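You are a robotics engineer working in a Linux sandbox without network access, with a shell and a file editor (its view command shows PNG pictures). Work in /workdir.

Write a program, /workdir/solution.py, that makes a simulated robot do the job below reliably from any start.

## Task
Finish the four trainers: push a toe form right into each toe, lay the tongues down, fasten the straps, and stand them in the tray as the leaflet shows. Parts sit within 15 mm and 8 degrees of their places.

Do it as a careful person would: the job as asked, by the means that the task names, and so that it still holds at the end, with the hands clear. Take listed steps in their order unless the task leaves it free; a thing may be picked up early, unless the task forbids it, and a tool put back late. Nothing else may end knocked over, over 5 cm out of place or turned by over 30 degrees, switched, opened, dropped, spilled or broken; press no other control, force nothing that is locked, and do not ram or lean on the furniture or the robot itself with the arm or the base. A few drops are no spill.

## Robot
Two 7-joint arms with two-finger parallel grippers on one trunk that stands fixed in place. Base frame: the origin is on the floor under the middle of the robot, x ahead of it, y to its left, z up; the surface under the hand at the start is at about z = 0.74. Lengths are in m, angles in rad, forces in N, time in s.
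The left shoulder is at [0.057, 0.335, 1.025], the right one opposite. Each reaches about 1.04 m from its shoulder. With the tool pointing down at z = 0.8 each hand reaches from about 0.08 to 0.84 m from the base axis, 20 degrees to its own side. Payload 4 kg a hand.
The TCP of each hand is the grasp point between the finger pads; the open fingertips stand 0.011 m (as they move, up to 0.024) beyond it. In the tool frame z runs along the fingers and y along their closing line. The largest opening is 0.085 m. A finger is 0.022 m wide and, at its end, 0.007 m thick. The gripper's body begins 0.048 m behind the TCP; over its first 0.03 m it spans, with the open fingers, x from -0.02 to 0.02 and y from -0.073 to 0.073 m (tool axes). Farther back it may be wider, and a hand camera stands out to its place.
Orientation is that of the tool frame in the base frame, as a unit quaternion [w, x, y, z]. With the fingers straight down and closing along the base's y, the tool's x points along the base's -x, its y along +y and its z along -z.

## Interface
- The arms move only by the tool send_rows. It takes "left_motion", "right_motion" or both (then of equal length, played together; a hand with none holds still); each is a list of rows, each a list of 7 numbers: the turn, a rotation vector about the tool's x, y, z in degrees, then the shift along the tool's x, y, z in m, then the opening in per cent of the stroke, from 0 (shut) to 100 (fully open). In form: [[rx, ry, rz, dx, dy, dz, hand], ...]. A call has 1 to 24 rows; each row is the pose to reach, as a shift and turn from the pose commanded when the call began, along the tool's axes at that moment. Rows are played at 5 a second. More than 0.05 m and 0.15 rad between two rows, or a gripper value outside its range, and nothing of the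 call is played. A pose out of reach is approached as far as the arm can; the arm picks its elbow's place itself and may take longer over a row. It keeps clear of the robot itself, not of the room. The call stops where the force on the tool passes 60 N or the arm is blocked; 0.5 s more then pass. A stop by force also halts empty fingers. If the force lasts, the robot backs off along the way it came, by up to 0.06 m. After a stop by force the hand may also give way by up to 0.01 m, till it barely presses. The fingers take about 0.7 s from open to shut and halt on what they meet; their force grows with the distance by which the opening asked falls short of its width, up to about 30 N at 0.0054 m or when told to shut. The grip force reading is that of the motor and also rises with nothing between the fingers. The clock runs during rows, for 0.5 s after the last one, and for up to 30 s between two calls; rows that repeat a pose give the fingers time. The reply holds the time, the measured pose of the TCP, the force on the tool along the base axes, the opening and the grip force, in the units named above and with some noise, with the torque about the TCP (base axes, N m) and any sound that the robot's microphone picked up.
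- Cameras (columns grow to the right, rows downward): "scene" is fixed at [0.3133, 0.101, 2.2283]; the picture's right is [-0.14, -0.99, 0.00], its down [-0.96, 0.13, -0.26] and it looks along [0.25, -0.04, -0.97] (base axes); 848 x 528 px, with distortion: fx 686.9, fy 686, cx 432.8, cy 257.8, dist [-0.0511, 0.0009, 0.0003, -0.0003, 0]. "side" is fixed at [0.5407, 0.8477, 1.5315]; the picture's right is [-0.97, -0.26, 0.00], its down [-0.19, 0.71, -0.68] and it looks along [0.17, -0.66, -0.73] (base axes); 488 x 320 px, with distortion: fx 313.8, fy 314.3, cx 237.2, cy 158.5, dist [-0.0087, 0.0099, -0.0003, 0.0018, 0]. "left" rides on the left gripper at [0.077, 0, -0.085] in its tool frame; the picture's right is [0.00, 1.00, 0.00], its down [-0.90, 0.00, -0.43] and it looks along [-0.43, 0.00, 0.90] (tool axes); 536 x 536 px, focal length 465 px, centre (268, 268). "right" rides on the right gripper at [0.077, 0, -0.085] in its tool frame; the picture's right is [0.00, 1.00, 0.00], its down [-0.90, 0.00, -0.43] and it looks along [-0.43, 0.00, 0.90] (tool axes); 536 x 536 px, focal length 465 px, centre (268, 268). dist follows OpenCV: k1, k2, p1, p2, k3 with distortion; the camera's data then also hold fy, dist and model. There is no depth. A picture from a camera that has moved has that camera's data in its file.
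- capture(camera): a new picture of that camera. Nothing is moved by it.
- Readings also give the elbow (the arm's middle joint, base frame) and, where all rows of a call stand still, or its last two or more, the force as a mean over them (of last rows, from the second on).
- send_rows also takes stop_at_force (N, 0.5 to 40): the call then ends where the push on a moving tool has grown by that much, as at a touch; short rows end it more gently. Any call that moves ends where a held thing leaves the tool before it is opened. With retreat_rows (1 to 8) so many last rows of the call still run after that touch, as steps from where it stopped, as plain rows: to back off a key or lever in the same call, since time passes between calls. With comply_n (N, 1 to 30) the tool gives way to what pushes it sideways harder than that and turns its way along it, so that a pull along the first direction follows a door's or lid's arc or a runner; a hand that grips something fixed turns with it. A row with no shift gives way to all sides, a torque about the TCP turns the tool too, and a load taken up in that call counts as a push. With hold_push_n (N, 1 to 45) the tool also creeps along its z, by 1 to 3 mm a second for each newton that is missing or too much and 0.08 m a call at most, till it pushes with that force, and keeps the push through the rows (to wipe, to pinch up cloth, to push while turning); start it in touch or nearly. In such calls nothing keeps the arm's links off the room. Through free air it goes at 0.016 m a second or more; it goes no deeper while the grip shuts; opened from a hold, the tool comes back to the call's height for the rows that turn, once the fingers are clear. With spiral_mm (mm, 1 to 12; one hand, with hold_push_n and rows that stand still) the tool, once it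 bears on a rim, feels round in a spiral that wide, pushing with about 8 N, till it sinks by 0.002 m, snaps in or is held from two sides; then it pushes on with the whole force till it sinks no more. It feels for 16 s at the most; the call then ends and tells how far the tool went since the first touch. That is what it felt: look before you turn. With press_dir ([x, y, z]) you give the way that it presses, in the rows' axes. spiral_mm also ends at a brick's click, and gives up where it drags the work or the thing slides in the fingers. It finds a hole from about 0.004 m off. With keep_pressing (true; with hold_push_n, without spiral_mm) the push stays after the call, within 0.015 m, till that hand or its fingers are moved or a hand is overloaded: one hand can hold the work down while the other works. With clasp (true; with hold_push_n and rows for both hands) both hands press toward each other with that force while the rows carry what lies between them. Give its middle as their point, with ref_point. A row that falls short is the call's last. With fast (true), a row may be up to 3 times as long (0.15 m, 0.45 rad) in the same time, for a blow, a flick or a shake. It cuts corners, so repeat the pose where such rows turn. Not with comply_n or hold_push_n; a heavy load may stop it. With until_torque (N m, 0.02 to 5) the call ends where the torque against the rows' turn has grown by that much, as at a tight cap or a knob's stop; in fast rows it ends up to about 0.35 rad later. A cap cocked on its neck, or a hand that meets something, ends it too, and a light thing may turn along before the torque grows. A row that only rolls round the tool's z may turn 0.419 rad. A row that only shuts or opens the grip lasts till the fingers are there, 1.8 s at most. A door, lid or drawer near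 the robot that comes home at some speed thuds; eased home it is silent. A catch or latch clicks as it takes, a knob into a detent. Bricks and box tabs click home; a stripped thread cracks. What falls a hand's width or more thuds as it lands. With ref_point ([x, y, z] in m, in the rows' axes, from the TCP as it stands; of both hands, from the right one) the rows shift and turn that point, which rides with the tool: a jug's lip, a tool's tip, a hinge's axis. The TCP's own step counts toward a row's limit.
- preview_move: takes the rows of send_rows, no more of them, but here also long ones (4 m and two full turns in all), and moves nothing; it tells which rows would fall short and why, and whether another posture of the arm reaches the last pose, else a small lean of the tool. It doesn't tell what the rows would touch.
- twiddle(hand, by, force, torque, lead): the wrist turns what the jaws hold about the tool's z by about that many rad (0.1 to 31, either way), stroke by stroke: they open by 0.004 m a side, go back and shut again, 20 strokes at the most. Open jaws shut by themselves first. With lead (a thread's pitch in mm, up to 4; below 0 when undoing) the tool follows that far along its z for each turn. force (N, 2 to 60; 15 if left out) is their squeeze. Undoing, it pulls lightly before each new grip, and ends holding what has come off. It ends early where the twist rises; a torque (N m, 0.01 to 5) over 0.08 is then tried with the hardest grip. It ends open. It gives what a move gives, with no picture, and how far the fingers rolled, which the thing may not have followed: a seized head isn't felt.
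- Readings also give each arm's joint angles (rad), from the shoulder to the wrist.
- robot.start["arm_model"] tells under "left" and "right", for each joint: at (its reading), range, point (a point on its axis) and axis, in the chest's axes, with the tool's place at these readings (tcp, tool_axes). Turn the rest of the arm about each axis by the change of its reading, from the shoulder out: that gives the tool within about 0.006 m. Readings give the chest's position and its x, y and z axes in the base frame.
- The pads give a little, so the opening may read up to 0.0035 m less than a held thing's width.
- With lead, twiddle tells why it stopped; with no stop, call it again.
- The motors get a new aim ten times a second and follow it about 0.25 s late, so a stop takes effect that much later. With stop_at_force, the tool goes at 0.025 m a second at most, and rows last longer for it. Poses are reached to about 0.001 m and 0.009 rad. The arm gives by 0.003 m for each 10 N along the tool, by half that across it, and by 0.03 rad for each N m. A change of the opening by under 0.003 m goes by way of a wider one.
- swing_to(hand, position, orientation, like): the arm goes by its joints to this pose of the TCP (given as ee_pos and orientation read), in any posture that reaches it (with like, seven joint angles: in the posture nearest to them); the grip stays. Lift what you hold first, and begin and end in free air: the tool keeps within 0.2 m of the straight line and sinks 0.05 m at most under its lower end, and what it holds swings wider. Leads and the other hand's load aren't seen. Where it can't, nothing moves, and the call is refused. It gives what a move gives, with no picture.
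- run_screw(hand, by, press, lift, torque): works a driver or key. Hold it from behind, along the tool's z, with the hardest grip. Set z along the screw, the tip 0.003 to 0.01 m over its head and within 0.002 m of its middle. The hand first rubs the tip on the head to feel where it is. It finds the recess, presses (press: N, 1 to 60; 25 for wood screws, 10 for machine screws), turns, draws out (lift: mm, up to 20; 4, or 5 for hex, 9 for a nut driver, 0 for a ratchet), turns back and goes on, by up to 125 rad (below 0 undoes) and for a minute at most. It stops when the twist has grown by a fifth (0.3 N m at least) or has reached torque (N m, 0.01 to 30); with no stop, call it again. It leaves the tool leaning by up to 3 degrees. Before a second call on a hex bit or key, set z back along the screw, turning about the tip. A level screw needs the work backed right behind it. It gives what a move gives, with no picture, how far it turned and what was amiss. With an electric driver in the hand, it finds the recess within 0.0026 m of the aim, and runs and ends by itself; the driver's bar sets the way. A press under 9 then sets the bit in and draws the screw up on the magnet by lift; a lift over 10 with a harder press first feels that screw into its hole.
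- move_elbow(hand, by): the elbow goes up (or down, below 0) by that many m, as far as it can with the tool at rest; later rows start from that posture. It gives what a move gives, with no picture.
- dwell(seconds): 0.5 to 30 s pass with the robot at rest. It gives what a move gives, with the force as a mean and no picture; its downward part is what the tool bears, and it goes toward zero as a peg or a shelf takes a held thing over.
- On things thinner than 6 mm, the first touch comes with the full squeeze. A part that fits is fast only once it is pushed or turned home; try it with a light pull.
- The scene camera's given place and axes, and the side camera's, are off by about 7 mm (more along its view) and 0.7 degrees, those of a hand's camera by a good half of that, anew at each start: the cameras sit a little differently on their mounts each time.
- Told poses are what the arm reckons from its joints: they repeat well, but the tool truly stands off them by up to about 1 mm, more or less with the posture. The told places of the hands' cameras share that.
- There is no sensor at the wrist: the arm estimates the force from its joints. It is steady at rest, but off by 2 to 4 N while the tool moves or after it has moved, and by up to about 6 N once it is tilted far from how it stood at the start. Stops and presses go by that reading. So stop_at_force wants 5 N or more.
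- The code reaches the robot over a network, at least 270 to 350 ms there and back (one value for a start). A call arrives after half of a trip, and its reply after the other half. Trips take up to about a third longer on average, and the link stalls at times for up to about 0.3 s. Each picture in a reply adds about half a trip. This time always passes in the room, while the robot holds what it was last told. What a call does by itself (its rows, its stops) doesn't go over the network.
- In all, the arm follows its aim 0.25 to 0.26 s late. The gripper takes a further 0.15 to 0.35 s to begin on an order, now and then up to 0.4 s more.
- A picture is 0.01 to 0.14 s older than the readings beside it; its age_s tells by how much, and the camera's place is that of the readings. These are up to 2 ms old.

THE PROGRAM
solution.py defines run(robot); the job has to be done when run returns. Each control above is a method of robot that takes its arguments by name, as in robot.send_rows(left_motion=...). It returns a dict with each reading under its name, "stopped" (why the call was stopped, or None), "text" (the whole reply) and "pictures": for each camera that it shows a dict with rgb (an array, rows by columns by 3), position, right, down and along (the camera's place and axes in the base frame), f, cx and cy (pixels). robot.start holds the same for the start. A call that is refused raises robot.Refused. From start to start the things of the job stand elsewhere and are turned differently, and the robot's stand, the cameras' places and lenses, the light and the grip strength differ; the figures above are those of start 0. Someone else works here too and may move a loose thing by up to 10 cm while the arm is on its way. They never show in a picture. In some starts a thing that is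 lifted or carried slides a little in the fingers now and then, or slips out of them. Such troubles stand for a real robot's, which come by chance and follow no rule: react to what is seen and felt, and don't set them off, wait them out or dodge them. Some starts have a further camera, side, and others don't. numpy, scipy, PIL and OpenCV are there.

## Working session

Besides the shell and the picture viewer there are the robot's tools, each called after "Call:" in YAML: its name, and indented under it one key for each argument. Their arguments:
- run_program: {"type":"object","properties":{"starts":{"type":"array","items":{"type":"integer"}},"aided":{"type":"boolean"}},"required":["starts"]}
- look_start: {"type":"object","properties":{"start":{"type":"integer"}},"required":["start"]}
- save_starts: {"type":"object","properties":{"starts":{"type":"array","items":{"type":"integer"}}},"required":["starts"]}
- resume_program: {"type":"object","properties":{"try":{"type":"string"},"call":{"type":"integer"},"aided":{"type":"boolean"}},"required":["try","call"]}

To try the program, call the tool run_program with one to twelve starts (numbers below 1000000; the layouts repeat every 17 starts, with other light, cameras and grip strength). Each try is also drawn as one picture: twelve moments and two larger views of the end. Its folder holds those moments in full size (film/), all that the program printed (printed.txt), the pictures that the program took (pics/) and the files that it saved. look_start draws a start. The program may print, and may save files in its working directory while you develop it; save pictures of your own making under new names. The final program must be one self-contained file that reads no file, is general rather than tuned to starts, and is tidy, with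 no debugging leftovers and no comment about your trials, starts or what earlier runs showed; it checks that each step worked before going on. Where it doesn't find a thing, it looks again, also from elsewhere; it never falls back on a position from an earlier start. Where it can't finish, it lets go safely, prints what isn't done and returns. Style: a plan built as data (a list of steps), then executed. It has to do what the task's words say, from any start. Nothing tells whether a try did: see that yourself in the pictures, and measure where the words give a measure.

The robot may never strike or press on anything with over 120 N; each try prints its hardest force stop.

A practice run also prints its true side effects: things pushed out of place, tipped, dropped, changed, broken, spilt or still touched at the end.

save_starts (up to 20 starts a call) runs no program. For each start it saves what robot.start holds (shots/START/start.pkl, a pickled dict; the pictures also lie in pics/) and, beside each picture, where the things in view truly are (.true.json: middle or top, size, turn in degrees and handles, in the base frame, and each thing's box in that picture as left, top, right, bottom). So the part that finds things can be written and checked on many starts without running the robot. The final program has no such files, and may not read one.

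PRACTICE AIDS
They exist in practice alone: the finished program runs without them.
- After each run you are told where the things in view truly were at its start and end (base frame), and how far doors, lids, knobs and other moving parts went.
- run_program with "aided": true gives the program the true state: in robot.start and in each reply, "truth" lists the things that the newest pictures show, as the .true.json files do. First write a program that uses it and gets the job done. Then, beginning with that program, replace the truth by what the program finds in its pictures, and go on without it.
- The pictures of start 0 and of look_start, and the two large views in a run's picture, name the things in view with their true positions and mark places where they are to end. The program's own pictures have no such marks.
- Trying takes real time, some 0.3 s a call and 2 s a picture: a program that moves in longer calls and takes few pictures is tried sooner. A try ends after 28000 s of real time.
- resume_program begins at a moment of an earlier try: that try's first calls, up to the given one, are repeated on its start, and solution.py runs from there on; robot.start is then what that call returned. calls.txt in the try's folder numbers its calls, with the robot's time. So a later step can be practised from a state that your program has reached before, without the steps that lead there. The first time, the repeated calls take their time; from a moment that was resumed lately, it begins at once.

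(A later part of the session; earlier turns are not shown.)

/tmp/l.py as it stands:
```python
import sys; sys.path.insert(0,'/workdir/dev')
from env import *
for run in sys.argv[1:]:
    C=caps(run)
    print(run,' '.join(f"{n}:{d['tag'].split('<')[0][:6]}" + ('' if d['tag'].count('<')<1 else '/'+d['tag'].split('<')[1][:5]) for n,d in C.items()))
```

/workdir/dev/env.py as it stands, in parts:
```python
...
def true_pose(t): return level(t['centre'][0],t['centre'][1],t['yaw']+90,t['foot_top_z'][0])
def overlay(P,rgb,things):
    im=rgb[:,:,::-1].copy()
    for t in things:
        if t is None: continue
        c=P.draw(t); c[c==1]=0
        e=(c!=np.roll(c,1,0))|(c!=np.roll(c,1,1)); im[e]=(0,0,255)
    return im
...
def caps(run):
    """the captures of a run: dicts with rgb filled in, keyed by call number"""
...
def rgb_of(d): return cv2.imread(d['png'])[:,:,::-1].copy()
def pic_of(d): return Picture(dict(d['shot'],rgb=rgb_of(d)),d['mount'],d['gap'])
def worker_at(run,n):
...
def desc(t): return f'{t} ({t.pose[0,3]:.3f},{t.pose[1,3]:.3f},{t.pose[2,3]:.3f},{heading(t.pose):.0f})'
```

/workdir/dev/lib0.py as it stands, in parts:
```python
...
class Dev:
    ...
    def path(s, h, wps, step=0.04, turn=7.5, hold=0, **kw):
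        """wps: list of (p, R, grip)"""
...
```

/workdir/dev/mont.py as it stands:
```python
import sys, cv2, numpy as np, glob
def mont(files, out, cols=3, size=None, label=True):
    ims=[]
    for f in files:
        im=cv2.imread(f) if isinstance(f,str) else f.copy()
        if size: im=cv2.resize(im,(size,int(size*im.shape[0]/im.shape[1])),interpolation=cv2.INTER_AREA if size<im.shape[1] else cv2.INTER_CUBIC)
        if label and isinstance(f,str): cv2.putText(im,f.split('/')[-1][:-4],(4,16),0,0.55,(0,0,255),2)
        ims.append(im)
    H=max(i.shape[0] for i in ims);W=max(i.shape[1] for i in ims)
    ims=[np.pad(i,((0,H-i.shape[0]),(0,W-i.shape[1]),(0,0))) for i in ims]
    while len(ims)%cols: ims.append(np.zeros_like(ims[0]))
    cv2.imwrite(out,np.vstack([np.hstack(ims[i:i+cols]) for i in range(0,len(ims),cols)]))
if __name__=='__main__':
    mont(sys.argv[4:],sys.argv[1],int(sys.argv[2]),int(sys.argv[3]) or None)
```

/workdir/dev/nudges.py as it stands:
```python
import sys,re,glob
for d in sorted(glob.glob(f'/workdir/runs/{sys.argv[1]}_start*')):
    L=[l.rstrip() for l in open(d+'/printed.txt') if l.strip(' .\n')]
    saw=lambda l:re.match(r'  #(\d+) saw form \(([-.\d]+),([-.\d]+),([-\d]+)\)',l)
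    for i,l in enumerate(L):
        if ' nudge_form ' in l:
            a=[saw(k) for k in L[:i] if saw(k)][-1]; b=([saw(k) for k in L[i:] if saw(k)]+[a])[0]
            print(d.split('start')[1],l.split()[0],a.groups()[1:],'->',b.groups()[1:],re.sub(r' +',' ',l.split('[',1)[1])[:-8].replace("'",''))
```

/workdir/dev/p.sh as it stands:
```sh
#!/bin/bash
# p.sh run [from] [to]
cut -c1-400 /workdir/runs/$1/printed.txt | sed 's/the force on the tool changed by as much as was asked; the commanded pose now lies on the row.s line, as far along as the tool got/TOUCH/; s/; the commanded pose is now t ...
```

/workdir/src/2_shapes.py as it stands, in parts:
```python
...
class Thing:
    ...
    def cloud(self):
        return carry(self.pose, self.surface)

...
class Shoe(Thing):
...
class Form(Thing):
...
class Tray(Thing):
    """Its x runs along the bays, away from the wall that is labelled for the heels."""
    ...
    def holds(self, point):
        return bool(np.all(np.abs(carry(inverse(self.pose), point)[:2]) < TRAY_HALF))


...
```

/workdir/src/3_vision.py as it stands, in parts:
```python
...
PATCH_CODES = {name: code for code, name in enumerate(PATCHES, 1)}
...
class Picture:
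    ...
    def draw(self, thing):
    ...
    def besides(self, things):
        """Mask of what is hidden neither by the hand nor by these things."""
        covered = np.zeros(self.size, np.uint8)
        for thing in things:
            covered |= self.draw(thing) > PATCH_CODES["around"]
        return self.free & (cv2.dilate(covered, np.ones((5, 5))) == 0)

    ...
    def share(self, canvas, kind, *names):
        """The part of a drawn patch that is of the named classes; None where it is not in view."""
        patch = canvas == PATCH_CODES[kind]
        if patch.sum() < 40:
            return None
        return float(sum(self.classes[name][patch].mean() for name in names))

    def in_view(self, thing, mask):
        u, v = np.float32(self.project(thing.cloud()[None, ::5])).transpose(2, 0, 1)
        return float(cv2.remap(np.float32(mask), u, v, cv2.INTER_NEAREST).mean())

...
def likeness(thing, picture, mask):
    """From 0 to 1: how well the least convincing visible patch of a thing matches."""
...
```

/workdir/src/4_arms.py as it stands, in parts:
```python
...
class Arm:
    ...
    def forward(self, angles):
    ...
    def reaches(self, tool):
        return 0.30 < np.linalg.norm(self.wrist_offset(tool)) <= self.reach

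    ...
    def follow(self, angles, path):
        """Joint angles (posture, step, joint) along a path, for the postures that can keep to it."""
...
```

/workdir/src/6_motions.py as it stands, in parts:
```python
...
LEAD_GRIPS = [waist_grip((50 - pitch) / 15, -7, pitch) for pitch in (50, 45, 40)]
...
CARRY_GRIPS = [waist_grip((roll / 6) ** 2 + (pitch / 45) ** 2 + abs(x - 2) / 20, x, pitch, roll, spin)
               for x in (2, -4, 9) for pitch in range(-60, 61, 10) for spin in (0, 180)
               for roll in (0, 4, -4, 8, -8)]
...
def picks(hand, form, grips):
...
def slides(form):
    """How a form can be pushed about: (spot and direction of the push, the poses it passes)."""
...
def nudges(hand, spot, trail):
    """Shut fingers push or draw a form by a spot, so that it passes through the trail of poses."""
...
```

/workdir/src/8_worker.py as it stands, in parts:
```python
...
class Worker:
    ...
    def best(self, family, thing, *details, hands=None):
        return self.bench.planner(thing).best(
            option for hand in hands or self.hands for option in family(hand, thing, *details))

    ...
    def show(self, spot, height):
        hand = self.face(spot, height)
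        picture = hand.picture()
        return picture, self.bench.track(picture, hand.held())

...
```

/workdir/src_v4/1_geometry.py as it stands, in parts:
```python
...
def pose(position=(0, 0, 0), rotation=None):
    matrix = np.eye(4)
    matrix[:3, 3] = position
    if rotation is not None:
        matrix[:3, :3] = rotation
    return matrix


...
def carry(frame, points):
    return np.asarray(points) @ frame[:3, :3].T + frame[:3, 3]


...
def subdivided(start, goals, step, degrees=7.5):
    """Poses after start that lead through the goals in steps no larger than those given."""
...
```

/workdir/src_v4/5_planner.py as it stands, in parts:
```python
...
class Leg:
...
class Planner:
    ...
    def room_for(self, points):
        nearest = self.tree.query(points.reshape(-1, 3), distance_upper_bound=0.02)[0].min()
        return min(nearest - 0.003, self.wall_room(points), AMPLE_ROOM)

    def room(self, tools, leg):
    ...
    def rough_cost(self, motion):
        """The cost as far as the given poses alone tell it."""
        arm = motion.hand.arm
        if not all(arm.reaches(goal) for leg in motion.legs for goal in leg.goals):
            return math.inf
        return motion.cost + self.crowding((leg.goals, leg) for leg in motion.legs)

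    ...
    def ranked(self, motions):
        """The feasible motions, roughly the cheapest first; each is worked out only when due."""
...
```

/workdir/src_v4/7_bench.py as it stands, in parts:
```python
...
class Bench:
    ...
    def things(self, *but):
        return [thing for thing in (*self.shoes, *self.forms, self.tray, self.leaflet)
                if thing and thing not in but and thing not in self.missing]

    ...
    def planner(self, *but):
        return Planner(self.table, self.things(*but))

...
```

```bash
cd /workdir && cat dev/env.py | head -60; cat dev/show.py; cat dev/ed.py; python3 /tmp/l.py 028_start126 | sed -n '/57[0-9]/p' | head -5
```

```text
"""loads the parts in src/ as one module namespace, for offline tests"""
import glob,sys,pickle,json,time
sys.path.insert(0,'/workdir/dev')
exec(compile(''.join(open(f).read() for f in sorted(glob.glob('/workdir/src/*.py'))),'solution','exec'))
from mont import mont
np.set_printoptions(precision=3,suppress=True,linewidth=220)
def true_pose(t): return level(t['centre'][0],t['centre'][1],t['yaw']+90,t['foot_top_z'][0])
def overlay(P,rgb,things):
    im=rgb[:,:,::-1].copy()
    for t in things:
        if t is None: continue
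        c=P.draw(t); c[c==1]=0
        e=(c!=np.roll(c,1,0))|(c!=np.roll(c,1,1)); im[e]=(0,0,255)
    return im
class FakeRobot:
    class Refused(Exception): pass
    def __init__(s,start): s.start=start
def layout(s):
    T={}
    for f in sorted(glob.glob(f'/workdir/shots/{s}/pics/*.true.json')):
        j=json.load(open(f)); j=j['things'] if isinstance(j,dict) and 'things' in j else j
        for t in j:
            if 'yaw' in t: T[(t['name'],round(t['centre'][0],2),round(t['centre'][1],2))]=t
    T=list(T.values())
    shoes=[Shoe(true_pose(t),t['name'].split()[0],1 if 'right' in t['name'] else -1) for t in T if t['name'].endswith('trainer')]
    forms=[Form(true_pose(t)) for t in T if t['name']=='toe form']
    tray=[Tray(true_pose(t)) for t in T if 'tray' in t['name']][0]
    R=FakeRobot(pickle.load(open(f'/workdir/shots/{s}/start.pkl','rb')))
    return R,shoes,forms,tray,Table(0.486 if tray.pose[0,3]<0.675 else 0.536,-0.482,0.782)
def caps(run):
    """the captures of a run: dicts with rgb filled in, keyed by call number"""
    fs=sorted(glob.glob(f'/workdir/runs/{run}/cap_*.pkl'),key=lambda f:int(f.split('_')[-1][:-4]))
    ps=sorted((p for p in glob.glob(f'/workdir/runs/{run}/pics/*.png') if '/000_' not in p),key=lambda p:int(p.split('/')[-1].split('_')[0]))
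    out={}
    for f,p in zip(fs,ps):
        d=pickle.load(open(f,'rb')); [v.pop(q,0) for k,v in d['things'] for q in ('filled','shortfall','skew','seat')]; d['png']=p; out[int(f.split('_')[-1][:-4])]=d
    assert len(fs)==len(ps),(len(fs),len(ps))
    return out
def rgb_of(d): return cv2.imread(d['png'])[:,:,::-1].copy()
def pic_of(d): return Picture(dict(d['shot'],rgb=rgb_of(d)),d['mount'],d['gap'])
def worker_at(run,n):
    d=caps(run)[n]; s=int(run.split('start')[1])%17
    R,shoes,forms,tray,table=layout(s); W=Worker(R); B=W.bench; B.table=table
    for k,v in d['things']:
        t=globals()[k](**v)
        if k=='Shoe': B.shoes.append(t)
        elif k=='Form': B.forms.append(t)
        elif k=='Tray': B.tray=t
        else: B.leaflet=t
    return W,B,d
def desc(t): return f'{t} ({t.pose[0,3]:.3f},{t.pose[1,3]:.3f},{t.pose[2,3]:.3f},{heading(t.pose):.0f})'
import sys; sys.path.insert(0,'/workdir/dev')
from env import *
# show.py cols size run:n,n,n run:n ...
ims=[]
for a in sys.argv[3:]:
    run,ns=a.split(':'); C=caps(run)
    for n in ns.split(','):
        im=cv2.imread(C[int(n)]['png']); cv2.putText(im,f'{run[4:]} #{n}',(5,20),0,0.7,(0,0,255),2); ims.append(cv2.resize(im,(int(sys.argv[2]),)*2,interpolation=cv2.INTER_AREA))
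c=int(sys.argv[1]); ims+=[np.zeros_like(ims[0])]*(-len(ims)%c)
cv2.imwrite('/workdir/v/show.png',np.vstack([np.hstack(ims[i:i+c]) for i in range(0,len(ims),c)]))
def sub(p,a,b,cnt=1):
    p='/workdir/'+p; s=open(p).read(); assert a in s,(p,a); open(p,'w').write(s.replace(a,b,cnt))
def between(p,a,b,new):
    p='/workdir/'+p; s=open(p).read(); i=s.index(a); j=s.index(b,i) if b else len(s); open(p,'w').write(s[:i]+new+s[j:])
G,SH,V,A,PL,M,B,W,PN=['src/%s.py'%n for n in '1_geometry 2_shapes 3_vision 4_arms 5_planner 6_motions 7_bench 8_worker 9_plan'.split()]
028_start126 5:survey 7:survey 9:survey 11:survey 13:survey 16:survey 18:survey 20:survey 22:survey 24:survey 26:read_l/surve 29:look_a/inspe 31:look_a/fetch 35:glance/pick_ 41:glance/put_f 54:look_a/inspe 58:glance/strok 64:look_a/inspe 68:glance/strok 74:look_a/inspe 76:look_a/inspe 78:look_a/fetch 83:glance/nudge 90:look_a/fetch 95:glance/nudge 102:look_a/fetch 106:glance/pick_ 119:look_a/fetch 123:glance/pick_ 135:look_a/fetch 139:glance/pick_ 145:glance/put_f 158:look_a/inspe 162:glance/strok 168:look_a/inspe 172:glance/strok 178:look_a/inspe 181:look_a/inspe 183:look_a/fetch 187:glance/pick_ 193:glance/put_f 205:look_a/inspe 209:glance/strok 215:look_a/inspe 219:glance/strok 225:look_a/inspe 227:look_a/inspe 229:look_a/fetch 234:glance/nudge 242:look_a/fetch 246:glance/pick_ 259:look_a/fetch 263:glance/pick_ 269:glance/put_f 282:look_a/inspe 286:glance/strok 292:look_a/inspe 296:glance/strok 302:look_a/inspe 305:look_a/inspe 309:glance/strok 316:look_a/inspe 318:look_a/inspe 322:glance/strok 329:look_a/inspe 332:look_a/inspe 336:glance/strok 343:look_a/inspe 345:look_a/inspe 349:glance/strok 356:look_a/inspe 359:look_a/inspe 363:glance/strok 370:look_a/inspe 372:look_a/inspe 376:glance/strok 383:look_a/inspe 386:look_a/inspe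 390:glance/strok 397:search/look_ 399:look_a/inspe 401:search/look_ 403:look_a/inspe 407:glance/strok 414:look_a/inspe 416:look_a/inspe 418:search/look_ 421:look_a/put_i 425:glance/move_ 435:look_a/inspe 437:look_a/put_i 441:glance/move_ 452:look_a/inspe 455:look_a/inspe 458:look_a/put_i 462:glance/move_ 473:look_a/inspe 475:look_a/put_i 479:glance/move_ 489:look_a/inspe 491:look_a/put_i 494:glance/move_ 504:look_a/inspe 506:look_a/put_i 509:glance/move_ 519:look_a/inspe 521:look_a/inspe 523:look_a/put_i 526:glance/move_ 537:look_a/inspe 539:look_a/put_i 543:glance/move_ 554:look_a/inspe 557:look_a/inspe 560:look_a/put_i 564:glance/move_ 575:look_a/inspe 577:search/look_ 579:search/look_ 581:search/look_ 583:search/look_ 585:search/look_ 587:search/look_ 590:search/look_ 592:search/look_ 595:search/look_ 598:search/look_ 600:search/look_ 603:search/look_ 605:search/look_ 608:search/look_ 611:look_a/inspe 613:search/look_ 615:search/look_ 617:search/look_ 619:search/look_ 621:search/look_ 623:search/look_ 626:search/look_ 628:search/look_ 631:search/look_ 634:search/look_ 636:search/look_ 639:search/look_ 641:search/look_ 644:search/look_ 647:look_a/inspe 649:search/look_ 651:search/look_ 653:search/look_ 655:search/look_ 657:search/look_ 659:search/look_ 662:search/look_ 664:search/look_ 667:search/look_ 670:search/look_ 672:search/look_ 675:search/look_ 677:search/look_ 680:search/look_ 683:look_a/inspe 685:search/look_ 687:search/look_ 689:search/look_ 691:search/look_ 693:search/look_ 695:search/look_ 698:search/look_ 700:search/look_ 703:search/look_ 706:search/look_ 708:search/look_ 711:search/look_ 713:search/look_ 716:search/look_ 718:look_a/inspe 720:look_a/inspe 722:look_a/inspe 725:look_a/inspe 727:look_a/inspe 729:look_a/inspe 731:look_a/inspe 733:search/look_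 735:search/look_ 737:search/look_ 739:search/look_ 741:search/look_ 743:search/look_ 746:search/look_ 748:search/look_ 751:search/look_ 754:search/look_ 756:search/look_ 759:search/look_ 761:search/look_ 764:search/look_ 767:look_a/inspe 769:search/look_ 771:search/look_ 773:search/look_ 775:search/look_ 777:search/look_ 779:search/look_ 782:search/look_ 784:search/look_ 787:search/look_ 790:search/look_ 792:search/look_ 795:search/look_ 797:search/look_ 800:search/look_ 803:look_a/inspe
```

```bash
cd /workdir && cat > /tmp/a.py <<'E'
import sys; sys.path.insert(0,'/workdir/dev')
from env import *
ims=[]
for run,n in (('028_start126',560),('028_start126',577),('028_start120',675),('028_start126',397),('028_start126',399),('028_start126',386)):
    d=caps(run)[n]; P=pic_of(d); th=[globals()[k](**v) for k,v in d['things']]
    T={t['name']:t for t in d['truth']}
    if not any(isinstance(t,Tray) for t in th): th.append(Tray(true_pose(T['pair tray'])))
    if not any(str(t)=='green left trainer' for t in th): th.append(Shoe(true_pose(T['green left trainer']),'green',-1,tongue_down=True))
    for t in th:
        if isinstance(t,(Tray,Shoe)):
            m=P.besides([u for u in th if u is not t and isinstance(u,(Shoe,Form))])
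            if P.in_view(t,P.free)>0.5:
                c=P.draw(t)*m
                print(n,t,'view %.2f like %.2f'%(P.in_view(t,m),likeness(t,P,m)),{k:[round(P.share(c,k,q) or 0,2) for q in ('white','grey','dark','table','green','blue')] for k in ('plain','around','black','green') if (c==PATCH_CODES[k]).sum()>40})
    ims.append(cv2.resize(overlay(P,rgb_of(d),[t for t in th if not isinstance(t,Leaflet)]),(430,430)))
cv2.imwrite('v/show.png',np.vstack([np.hstack(ims[:3]),np.hstack(ims[3:])]))
E
python3 /tmp/a.py
```

```text
560 blue left trainer view 0.98 like 0.75 {'black': [0.12, 0.1, 0.75, 0, 0, 0.04]}
560 green left trainer view 1.00 like 0.69 {'black': [0.09, 0.12, 0.69, 0.0, 0.09, 0], 'green': [0.14, 0, 0, 0, 0.86, 0]}
560 green right trainer view 0.99 like 0.68 {'black': [0.07, 0.07, 0.68, 0.0, 0.18, 0], 'green': [0.19, 0, 0, 0, 0.81, 0]}
560 tray view 0.58 like 0.85 {'plain': [0.04, 0.81, 0.12, 0.03, 0.0, 0.0], 'around': [0.01, 0.12, 0.0, 0.87, 0.0, 0]}
577 blue right trainer view 1.00 like 0.82 {'black': [0.07, 0.06, 0.82, 0, 0.0, 0.05]}
577 blue left trainer view 1.00 like 0.79 {'black': [0.09, 0.07, 0.79, 0, 0.0, 0.05]}
577 green left trainer view 1.00 like 0.82 {'black': [0.08, 0.07, 0.82, 0.0, 0.03, 0], 'green': [0.04, 0, 0, 0, 0.96, 0]}
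577 green right trainer view 0.98 like 0.76 {'black': [0.14, 0.11, 0.76, 0.0, 0.0, 0], 'green': [0.13, 0, 0, 0, 0.87, 0]}
577 tray view 0.48 like 0.61 {'plain': [0.0, 0.61, 0.35, 0.03, 0.0, 0.0], 'around': [0.0, 0.07, 0, 0.93, 0.0, 0]}
675 blue left trainer view 0.92 like 0.85 {'black': [0.05, 0.04, 0.89, 0, 0, 0.02]}
675 blue right trainer view 1.00 like 0.80 {'black': [0.08, 0.08, 0.8, 0, 0.0, 0.03]}
675 tray view 0.41 like 0.89 {'plain': [0.05, 0.83, 0.11, 0.01, 0.0, 0], 'around': [0.0, 0.03, 0.06, 0.91, 0.0, 0]}
397 green right trainer view 1.00 like 0.78 {'black': [0.11, 0.09, 0.78, 0.0, 0.02, 0], 'green': [0.06, 0, 0, 0, 0.94, 0]}
397 green left trainer view 1.00 like 0.72 {'black': [0.14, 0.12, 0.72, 0.0, 0.02, 0], 'green': [0.13, 0, 0, 0, 0.87, 0]}
399 green left trainer view 0.75 like 0.33 {'black': [0.17, 0.07, 0.33, 0.0, 0.44, 0], 'green': [0.03, 0, 0, 0, 0.97, 0]}
399 green right trainer view 1.00 like 0.76 {'black': [0.12, 0.08, 0.76, 0.0, 0.04, 0], 'green': [0.04, 0, 0, 0, 0.96, 0]}
386 green left trainer view 0.75 like 0.39 {'black': [0.19, 0.1, 0.39, 0.0, 0.31, 0], 'green': [0.04, 0, 0, 0, 0.96, 0]}
386 green right trainer view 1.00 like 0.77 {'black': [0.12, 0.08, 0.77, 0.0, 0.03, 0], 'green': [0.03, 0, 0, 0, 0.97, 0]}
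```

View /workdir/v/show.png

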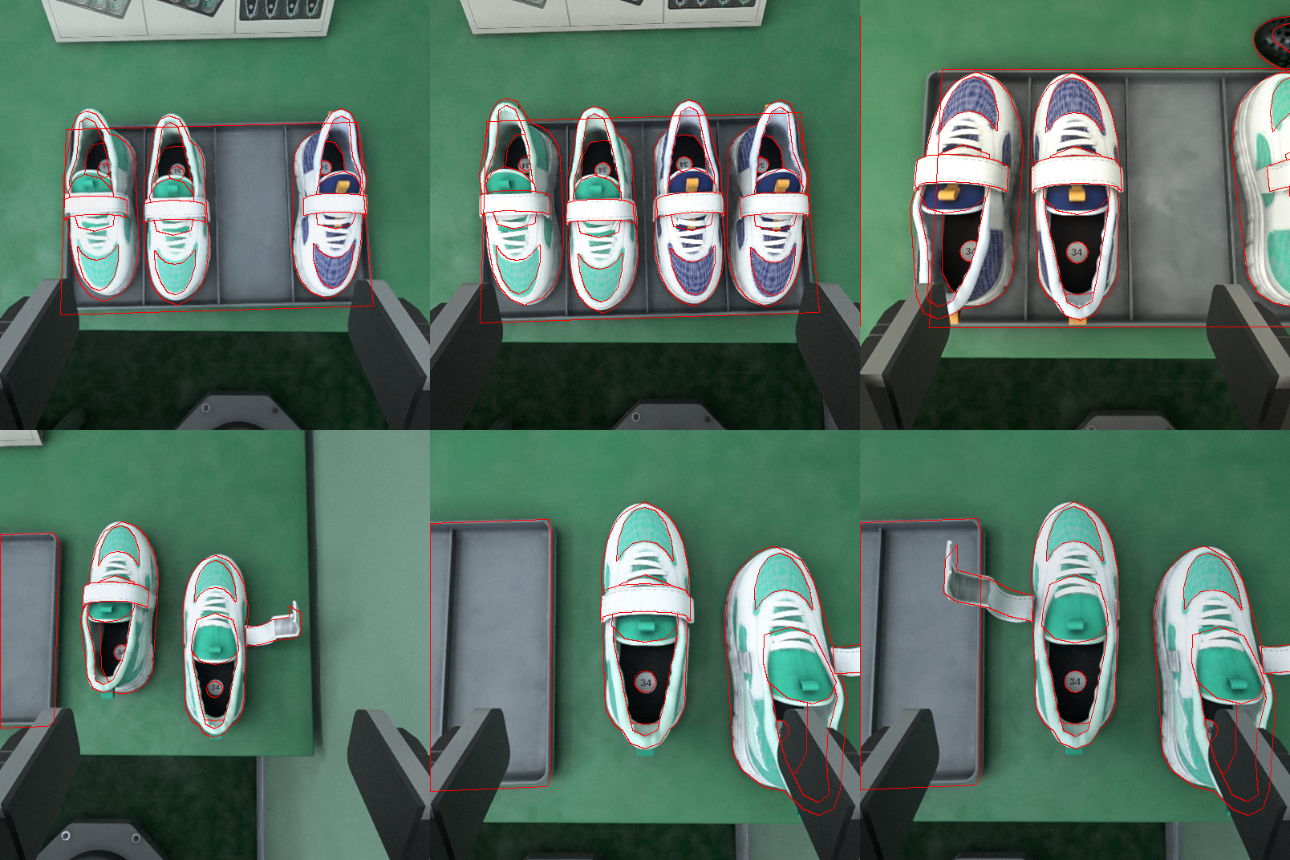

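```bash
cd /workdir && cp -r src src_v5 && grep -h "TRUE MOVE" runs/0{19,26,28}_*/printed.txt | python3 -c "
import sys,re,numpy as np
for l in sys.stdin:
    a,b=[np.array(x.split(),float) for x in re.findall(r'\[(.*?)\]',l)]
    if 'tray' in l or (np.linalg.norm(a-b)>0.025 and abs(a[2]-b[2])<0.0005 and ('trainer' in l)): print(l.strip()[:150])
" | head -20; grep -c "is not where" runs/028_*/printed.txt runs/026_*/printed.txt | tr '\n' ' '
```

```text
#141 TRUE MOVE pair tray [0.664 0.082 0.752] -> [0.671 0.082 0.752] yaw -88.0 tilt 0
#179 TRUE MOVE pair tray [0.676 0.082 0.752] -> [0.682 0.082 0.752] yaw -87.0 tilt 0
#172 TRUE MOVE blue right trainer [0.644 0.607 0.793] -> [0.66  0.645 0.793] yaw -24.0 tilt 0
#185 TRUE MOVE blue right trainer [0.665 0.659 0.793] -> [0.682 0.697 0.793] yaw -24.0 tilt 0
#196 TRUE MOVE blue right trainer [0.666 0.656 0.793] -> [0.683 0.693 0.793] yaw -27.0 tilt 0
#305 TRUE MOVE green right trainer [ 0.646 -0.198  0.793] -> [ 0.672 -0.199  0.793] yaw -94.0 tilt 0
#129 TRUE MOVE blue right trainer [0.781 0.627 0.793] -> [0.779 0.535 0.793] yaw -71.0 tilt 0
#233 TRUE MOVE blue left trainer [0.679 0.374 0.793] -> [0.731 0.37  0.793] yaw -96.0 tilt 0
#245 TRUE MOVE blue left trainer [0.73  0.37  0.793] -> [0.78  0.363 0.793] yaw -100.0 tilt 0
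#417 TRUE MOVE blue left trainer [0.725 0.375 0.793] -> [0.695 0.369 0.793] yaw -81.0 tilt 0
#430 TRUE MOVE blue left trainer [0.682 0.368 0.793] -> [0.653 0.363 0.793] yaw -79.0 tilt 0
#443 TRUE MOVE blue left trainer [0.64  0.36  0.793] -> [0.612 0.349 0.793] yaw -80.0 tilt 0
runs/028_start102/printed.txt:2 runs/028_start120/printed.txt:0 runs/028_start121/printed.txt:0 runs/028_start123/printed.txt:0 runs/028_start124/printed.txt:0 runs/028_start125/printed.txt:0 runs/028_start126/printed.txt:0 runs/028_start127/printed.txt:0 runs/026_start102/printed.txt:1 runs/026_start105/printed.txt:0 runs/026_start120/printed.txt:2 runs/026_start121/printed.txt:0 runs/026_start122/printed.txt:1 runs/026_start123/printed.txt:1 runs/026_start124/printed.txt:1 runs/026_start125/printed.txt:1 runs/026_start126/printed.txt:7 runs/026_start127/printed.txt:16 
```

```bash
cd /workdir && python3 dev/nudges.py 028 | cut -c1-200; dev/p.sh 028_start120 | sed -n '/#246/,/#310/p' | head -12
```

```text
102 #372 ('0.903', '-0.321', '94') -> ('0.845', '-0.296', '49') right cost 19.9 at [ 0.946 -0.347 0.82 ] yaw 1 tilt 32
120 #88 ('0.908', '0.248', '-88') -> ('0.873', '0.252', '-73') left cost 25.0 at [0.947 0.302 0.82 ] yaw -6 tilt 32
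120 #100 ('0.873', '0.252', '-73') -> ('0.883', '0.223', '-73') left cost 35.0 at [0.844 0.328 0.834] yaw -5 tilt 14
120 #112 ('0.883', '0.223', '-73') -> ('0.922', '0.247', '-67') left cost 23.1 at [0.847 0.177 0.82 ] yaw -7 tilt 32
120 #125 ('0.922', '0.247', '-67') -> ('0.886', '0.206', '-42') left cost 20.8 at [0.93 0.287 0.834] yaw 20 tilt 32
120 #248 ('0.887', '-0.141', '89') -> ('0.889', '-0.113', '87') right cost 36.0 at [ 0.878 -0.222 0.82 ] yaw 13 tilt 20
120 #260 ('0.889', '-0.113', '87') -> ('0.870', '-0.108', '71') right cost 33.3 at [ 0.926 -0.149 0.82 ] yaw 15 tilt 32
121 #99 ('0.846', '0.325', '-91') -> ('0.891', '0.355', '-89') left cost 21.4 at [0.876 0.369 0.834] yaw 25 tilt 20
121 #113 ('0.891', '0.355', '-89') -> ('0.836', '0.317', '-39') left cost 19.4 at [0.915 0.385 0.835] yaw 2 tilt 26
121 #192 ('0.849', '-0.162', '87') -> ('0.967', '-0.263', '2') right cost 18.8 at [ 0.878 -0.216 0.82 ] yaw 12 tilt 20
123 #107 ('0.876', '0.320', '-93') -> ('0.898', '0.306', '-123') left cost 28.3 at [0.837 0.373 0.835] yaw -26 tilt 26
123 #203 ('0.890', '-0.221', '87') -> ('0.866', '-0.208', '53') right cost 25.8 at [ 0.914 -0.273 0.835] yaw 7 tilt 26
123 #279 ('0.937', '-0.388', '-151') -> ('0.903', '-0.310', '-154') right cost 21.4 at [ 0.951 -0.429 0.82 ] yaw -29 tilt 38
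124 #175 ('0.892', '0.303', '-89') -> ('0.913', '0.290', '-118') left cost 30.9 at [0.845 0.351 0.821] yaw -2 tilt 26
124 #187 ('0.913', '0.290', '-118') -> ('0.900', '0.324', '-138') left cost 22.7 at [0.921 0.232 0.82 ] yaw -3 tilt 32
124 #277 ('0.877', '-0.201', '86') -> ('0.849', '-0.192', '58') right cost 21.4 at [ 0.908 -0.256 0.821] yaw 9 tilt 26
124 #351 ('0.913', '-0.355', '-123') -> ('0.894', '-0.286', '-154') right cost 20.1 at [ 0.928 -0.4 0.82 ] yaw -27 tilt 32
125 #42 ('0.892', '0.296', '-91') -> ('0.904', '0.493', '-92') left cost 34.2 at [0.932 0.347 0.82 ] yaw -2 tilt 32
125 #54 ('0.904', '0.493', '-92') -> ('0.859', '0.529', '-117') left cost 22.0 at [0.937 0.447 0.82 ] yaw 11 tilt 32
125 #147 ('0.873', '0.301', '-85') -> ('0.898', '0.292', '-116') left cost 30.7 at [0.83 0.346 0.834] yaw -2 tilt 20
125 #159 ('0.898', '0.292', '-116') -> ('0.890', '0.264', '-118') left cost 34.6 at [0.923 0.369 0.82 ] yaw -3 tilt 32
125 #171 ('0.890', '0.264', '-118') -> ('0.874', '0.267', '-97') left cost 37.7 at [0.934 0.29 0.834] yaw -5 tilt 32
125 #183 ('0.874', '0.267', '-97') -> ('0.902', '-0.192', '-11') left cost 35.1 at [0.839 0.323 0.835] yaw -29 tilt 26
125 #396 ('0.968', '-0.318', '81') -> ('0.880', '-0.287', '76') right cost 22.4 at [ 0.989 -0.354 0.833] yaw 1 tilt 45
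125 #411 ('0.880', '-0.287', '76') -> ('0.839', '-0.241', '27') right cost 18.8 at [ 0.902 -0.321 0.835] yaw -22 tilt 26
125 #512 ('0.887', '0.260', '-115') -> ('0.874', '0.265', '-95') left cost 37.7 at [0.931 0.294 0.834] yaw -30 tilt 38
125 #524 ('0.874', '0.265', '-95') -> ('0.899', '0.348', '-105') left cost 37.3 at [0.859 0.194 0.82 ] yaw -5 tilt 20
125 #536 ('0.899', '0.348', '-105') -> ('0.920', '0.327', '-137') left cost 24.2 at [0.873 0.405 0.834] yaw -24 tilt 32
126 #78 ('0.881', '0.368', '-89') -> ('0.933', '0.351', '-113') left cost 24.5 at [0.84 0.419 0.834] yaw -22 tilt 32
126 #90 ('0.933', '0.351', '-113') -> ('0.902', '0.384', '-126') left cost 22.8 at [0.945 0.295 0.82 ] yaw 1 tilt 32
126 #229 ('0.896', '-0.354', '112') -> ('0.873', '-0.411', '161') right cost 19.1 at [ 0.917 -0.31 0.821] yaw -2 tilt 26
127 #134 ('0.949', '0.351', '-95') -> ('0.885', '0.408', '-117') left cost 22.2 at [0.975 0.304 0.82 ] yaw 1 tilt 38
127 #272 ('0.899', '-0.123', '88') -> ('0.885', '-0.118', '70') right cost 34.0 at [ 0.925 -0.176 0.834] yaw 14 tilt 32
127 #284 ('0.885', '-0.118', '70') -> ('0.873', '-0.161', '74') right cost 30.7 at [ 0.9 -0.046 0.82 ] yaw 14 tilt 32
127 #296 ('0.873', '-0.161', '74') -> ('0.861', '-0.246', '82') right cost 30.3 at [ 0.883 -0.089 0.821] yaw 12 tilt 26
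127 #308 ('0.861', '-0.246', '82') -> ('0.900', '-0.220', '139') right cost 23.7 at [ 0.813 -0.289 0.835] yaw 6 tilt 26
  #246 saw green left (0.684,-0.363,12) err(1.6,1.5,0.2) T/S [60.0, 86.0] = None 0 0 0
#246 t604 put_form_in green left
  #248 saw form (0.887,-0.141,89) err(-0.1,0.8,-0.5)
#248 t608 nudge_form form [right cost 36.0 at [ 0.878 -0.222  0.82 ] yaw 13 tilt 20 roll 0]
      #255 TRUE MOVE toe form2 [ 0.887 -0.142  0.76 ] -> [ 0.889 -0.114  0.76 ] yaw -3.0 tilt 0
  #260 saw form (0.889,-0.113,87) err(0.4,1.4,-0.5)
#260 t635 nudge_form form [right cost 33.3 at [ 0.926 -0.149  0.82 ] yaw 15 tilt 32 roll 0]
      #267 TRUE MOVE toe form2 [ 0.889 -0.114  0.76 ] -> [ 0.871 -0.108  0.76 ] yaw -19.0 tilt 0
  #272 saw form (0.870,-0.108,71) err(-0.7,0.5,-0.3)
  #274 saw form (0.870,-0.107,71) err(-0.5,0.9,-0.3)
  #276 saw form (0.870,-0.108,71) err(-0.7,0.5,-0.3)
  #278 saw form (0.870,-0.108,71) err(-0.7,0.5,-0.3)
```

```bash
cd /workdir && python3 dev/show.py 3 430 028_start120:272,100 028_start125:159,512 028_start127:284,272 && cat > /tmp/a.py <<'E'
import sys; sys.path.insert(0,'/workdir/dev')
from env import *
W,B,d=worker_at('028_start120',272)
print([desc(t) for t in B.things()])
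f=B.forms[0]; pl=B.planner(f); h=W.hands[1]; print(h.arm.reach,h.arm.wrist,h.arm.shoulder)
ps=list(picks(h,f,CARRY_GRIPS)); print(len(ps), sum(math.isfinite(pl.rough_cost(p)) for p in ps), [round(p.cost,1) for p in itertools.islice(pl.ranked(ps),12)])
for p in ps[:40:3]:
    R=p.purpose.tool; print(round(math.degrees(math.atan2(R[0,2],-R[2,2]))), round(math.degrees(math.asin(R[2,1]))), [h.arm.reaches(l.goals[0]) for l in p.legs],[round(1000*pl.room(l.goals,l),1) for l in p.legs])
n=0
for spot,trail in slides(f):
    swept = np.vstack([carry(frame, Form.surface * 0.9) for frame in trail[1:]])
    if pl.room_for(swept)>0.001: o=list(nudges(h,spot,trail)); print(np.round(spot[:2,3]*1000),len(trail),len(o),bool(pl.best(o)),end='; ')
E
python3 /tmp/a.py
```

```text
['blue left trainer (0.736,0.371,0.740,-0)', 'blue right trainer (0.697,0.555,0.740,41)', 'green left trainer (0.684,-0.363,0.740,12)', 'green right trainer (0.720,-0.188,0.740,3)', 'form (0.869,-0.107,0.740,67)', 'tray (0.702,0.095,0.740,0)', 'leaflet (0.970,0.064,0.740,2)']
0.7281191137125348 0.30950020942695255 [ 0.06  -0.33   1.025]
62 0 []
30 8 [np.True_, np.True_, np.True_, np.True_] [12.0, 0.0, 12.0, 12.0]
40 8 [np.True_, np.True_, np.True_, np.True_] [12.0, 0.0, 12.0, 12.0]
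50 0 [np.True_, np.True_, np.True_, np.True_] [12.0, 0.0, 12.0, 12.0]
50 0 [np.True_, np.True_, np.True_, np.True_] [12.0, 0.0, 12.0, 12.0]
60 0 [np.True_, np.True_, np.True_, np.True_] [12.0, 0.0, 12.0, 12.0]
60 8 [np.True_, np.True_, np.True_, np.True_] [12.0, 0.0, 12.0, 12.0]
60 -4 [np.True_, np.True_, np.True_, np.True_] [0.0, 0, 0.0, 12.0]
30 -8 [np.True_, np.True_, np.True_, np.True_] [12.0, 0.0, 12.0, 12.0]
40 -4 [np.True_, np.True_, np.True_, np.True_] [12.0, 0.0, 12.0, 12.0]
50 -4 [np.True_, np.True_, np.True_, np.True_] [12.0, 0.0, 12.0, 12.0]
50 0 [np.True_, np.True_, np.True_, np.True_] [12.0, 0.0, 12.0, 12.0]
50 -8 [np.True_, np.True_, np.True_, np.True_] [12.0, 0.0, 12.0, 12.0]
60 4 [np.True_, np.True_, np.True_, np.True_] [11.5, 0.0, 12.0, 12.0]
60 4 [np.True_, np.True_, np.True_, np.True_] [1.9, 0, 1.9, 12.0]
[-57.   0.] 4 36 False; [-57.   0.] 6 34 False; [-57.   0.] 8 32 False; [-57.   0.] 10 30 False; [-44.  18.] 4 36 False; [-44.  18.] 6 32 False; [-44.  18.] 8 28 False; [-44.  18.] 10 22 False; [-28.  22.] 4 36 False; [-28.  22.] 6 31 False; [-28.  22.] 8 27 False; [-28.  22.] 10 21 False; [ 0. 26.] 4 16 False; [ 0. 26.] 6 15 False; [ 0. 26.] 8 13 False; [24. 24.] 4 14 False; [24. 24.] 6 13 False; [24. 24.] 8 12 False; [24. 24.] 10 10 False; [34. 21.] 4 13 False; [34. 21.] 6 12 False; [34. 21.] 8 11 False; [34. 21.] 10 10 False; 
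```

View /workdir/v/show.png

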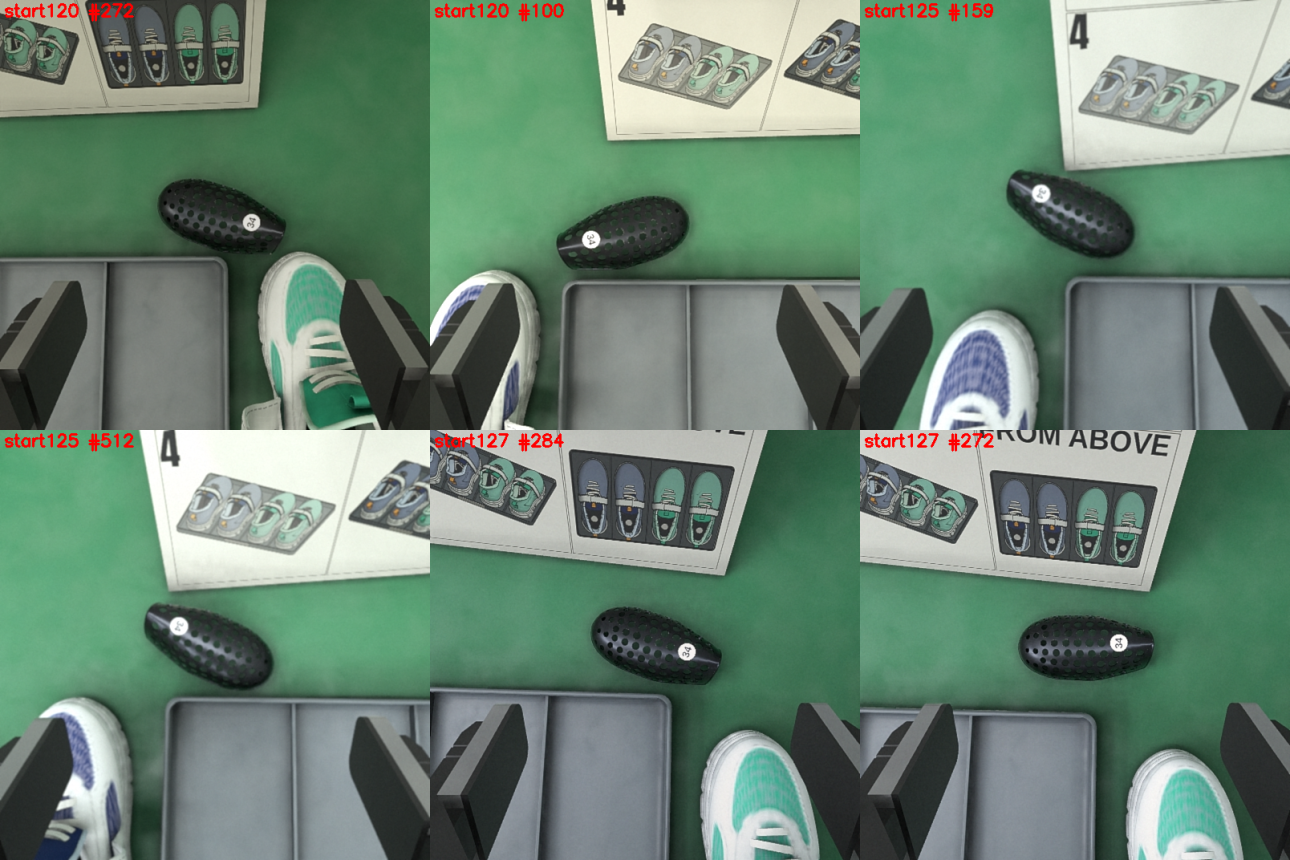

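```bash
cd /workdir && cat > /tmp/a.py <<'E'
import sys; sys.path.insert(0,'/workdir/dev')
from env import *
for run,n in (('028_start127',67),('028_start102',51),('028_start121',50)):
    W,B,d=worker_at(run,n); h=W.hands[0]
    f=[f for f in B.forms if B.tray.holds(f.pose[:3,3])][0]; shoe=[s for s in B.shoes if str(s)=='blue right trainer'][0]
    p=W.best(picks,f,LEAD_GRIPS,hands=[h]); goals=[g for l in p.legs for g in l.goals]
    tr=h.arm.follow(p.posture[None],subdivided(p.entry,goals,0.03))[0]; h.angles=tr[-1]; h.gap=0.049; h.load=p.legs[3].load; B.forms.remove(f)
    m=W.best(insertions,shoe,h.load,hands=[h]); print(h.angles,m.posture)
    for cnt in (16,80):
        T=h.arm.forward(np.linspace(h.angles,m.posture,cnt))[0]; print(cnt,B.planner().room(T,Leg([],h.gap,load=h.load)), T[:,2,3].min(), min(carry(t,h.load.cloud())[:,2].min() for t in T))
E
python3 /tmp/a.py
```

```text
Traceback (most recent call last):
  File "/tmp/a.py", line 4, in <module>
    W,B,d=worker_at(run,n); h=W.hands[0]
          ~~~~~~~~~^^^^^^^
  File "/workdir/dev/env.py", line 42, in worker_at
    d=caps(run)[n]; s=int(run.split('start')[1])%17
      ~~~~~~~~~^^^
KeyError: 67
```

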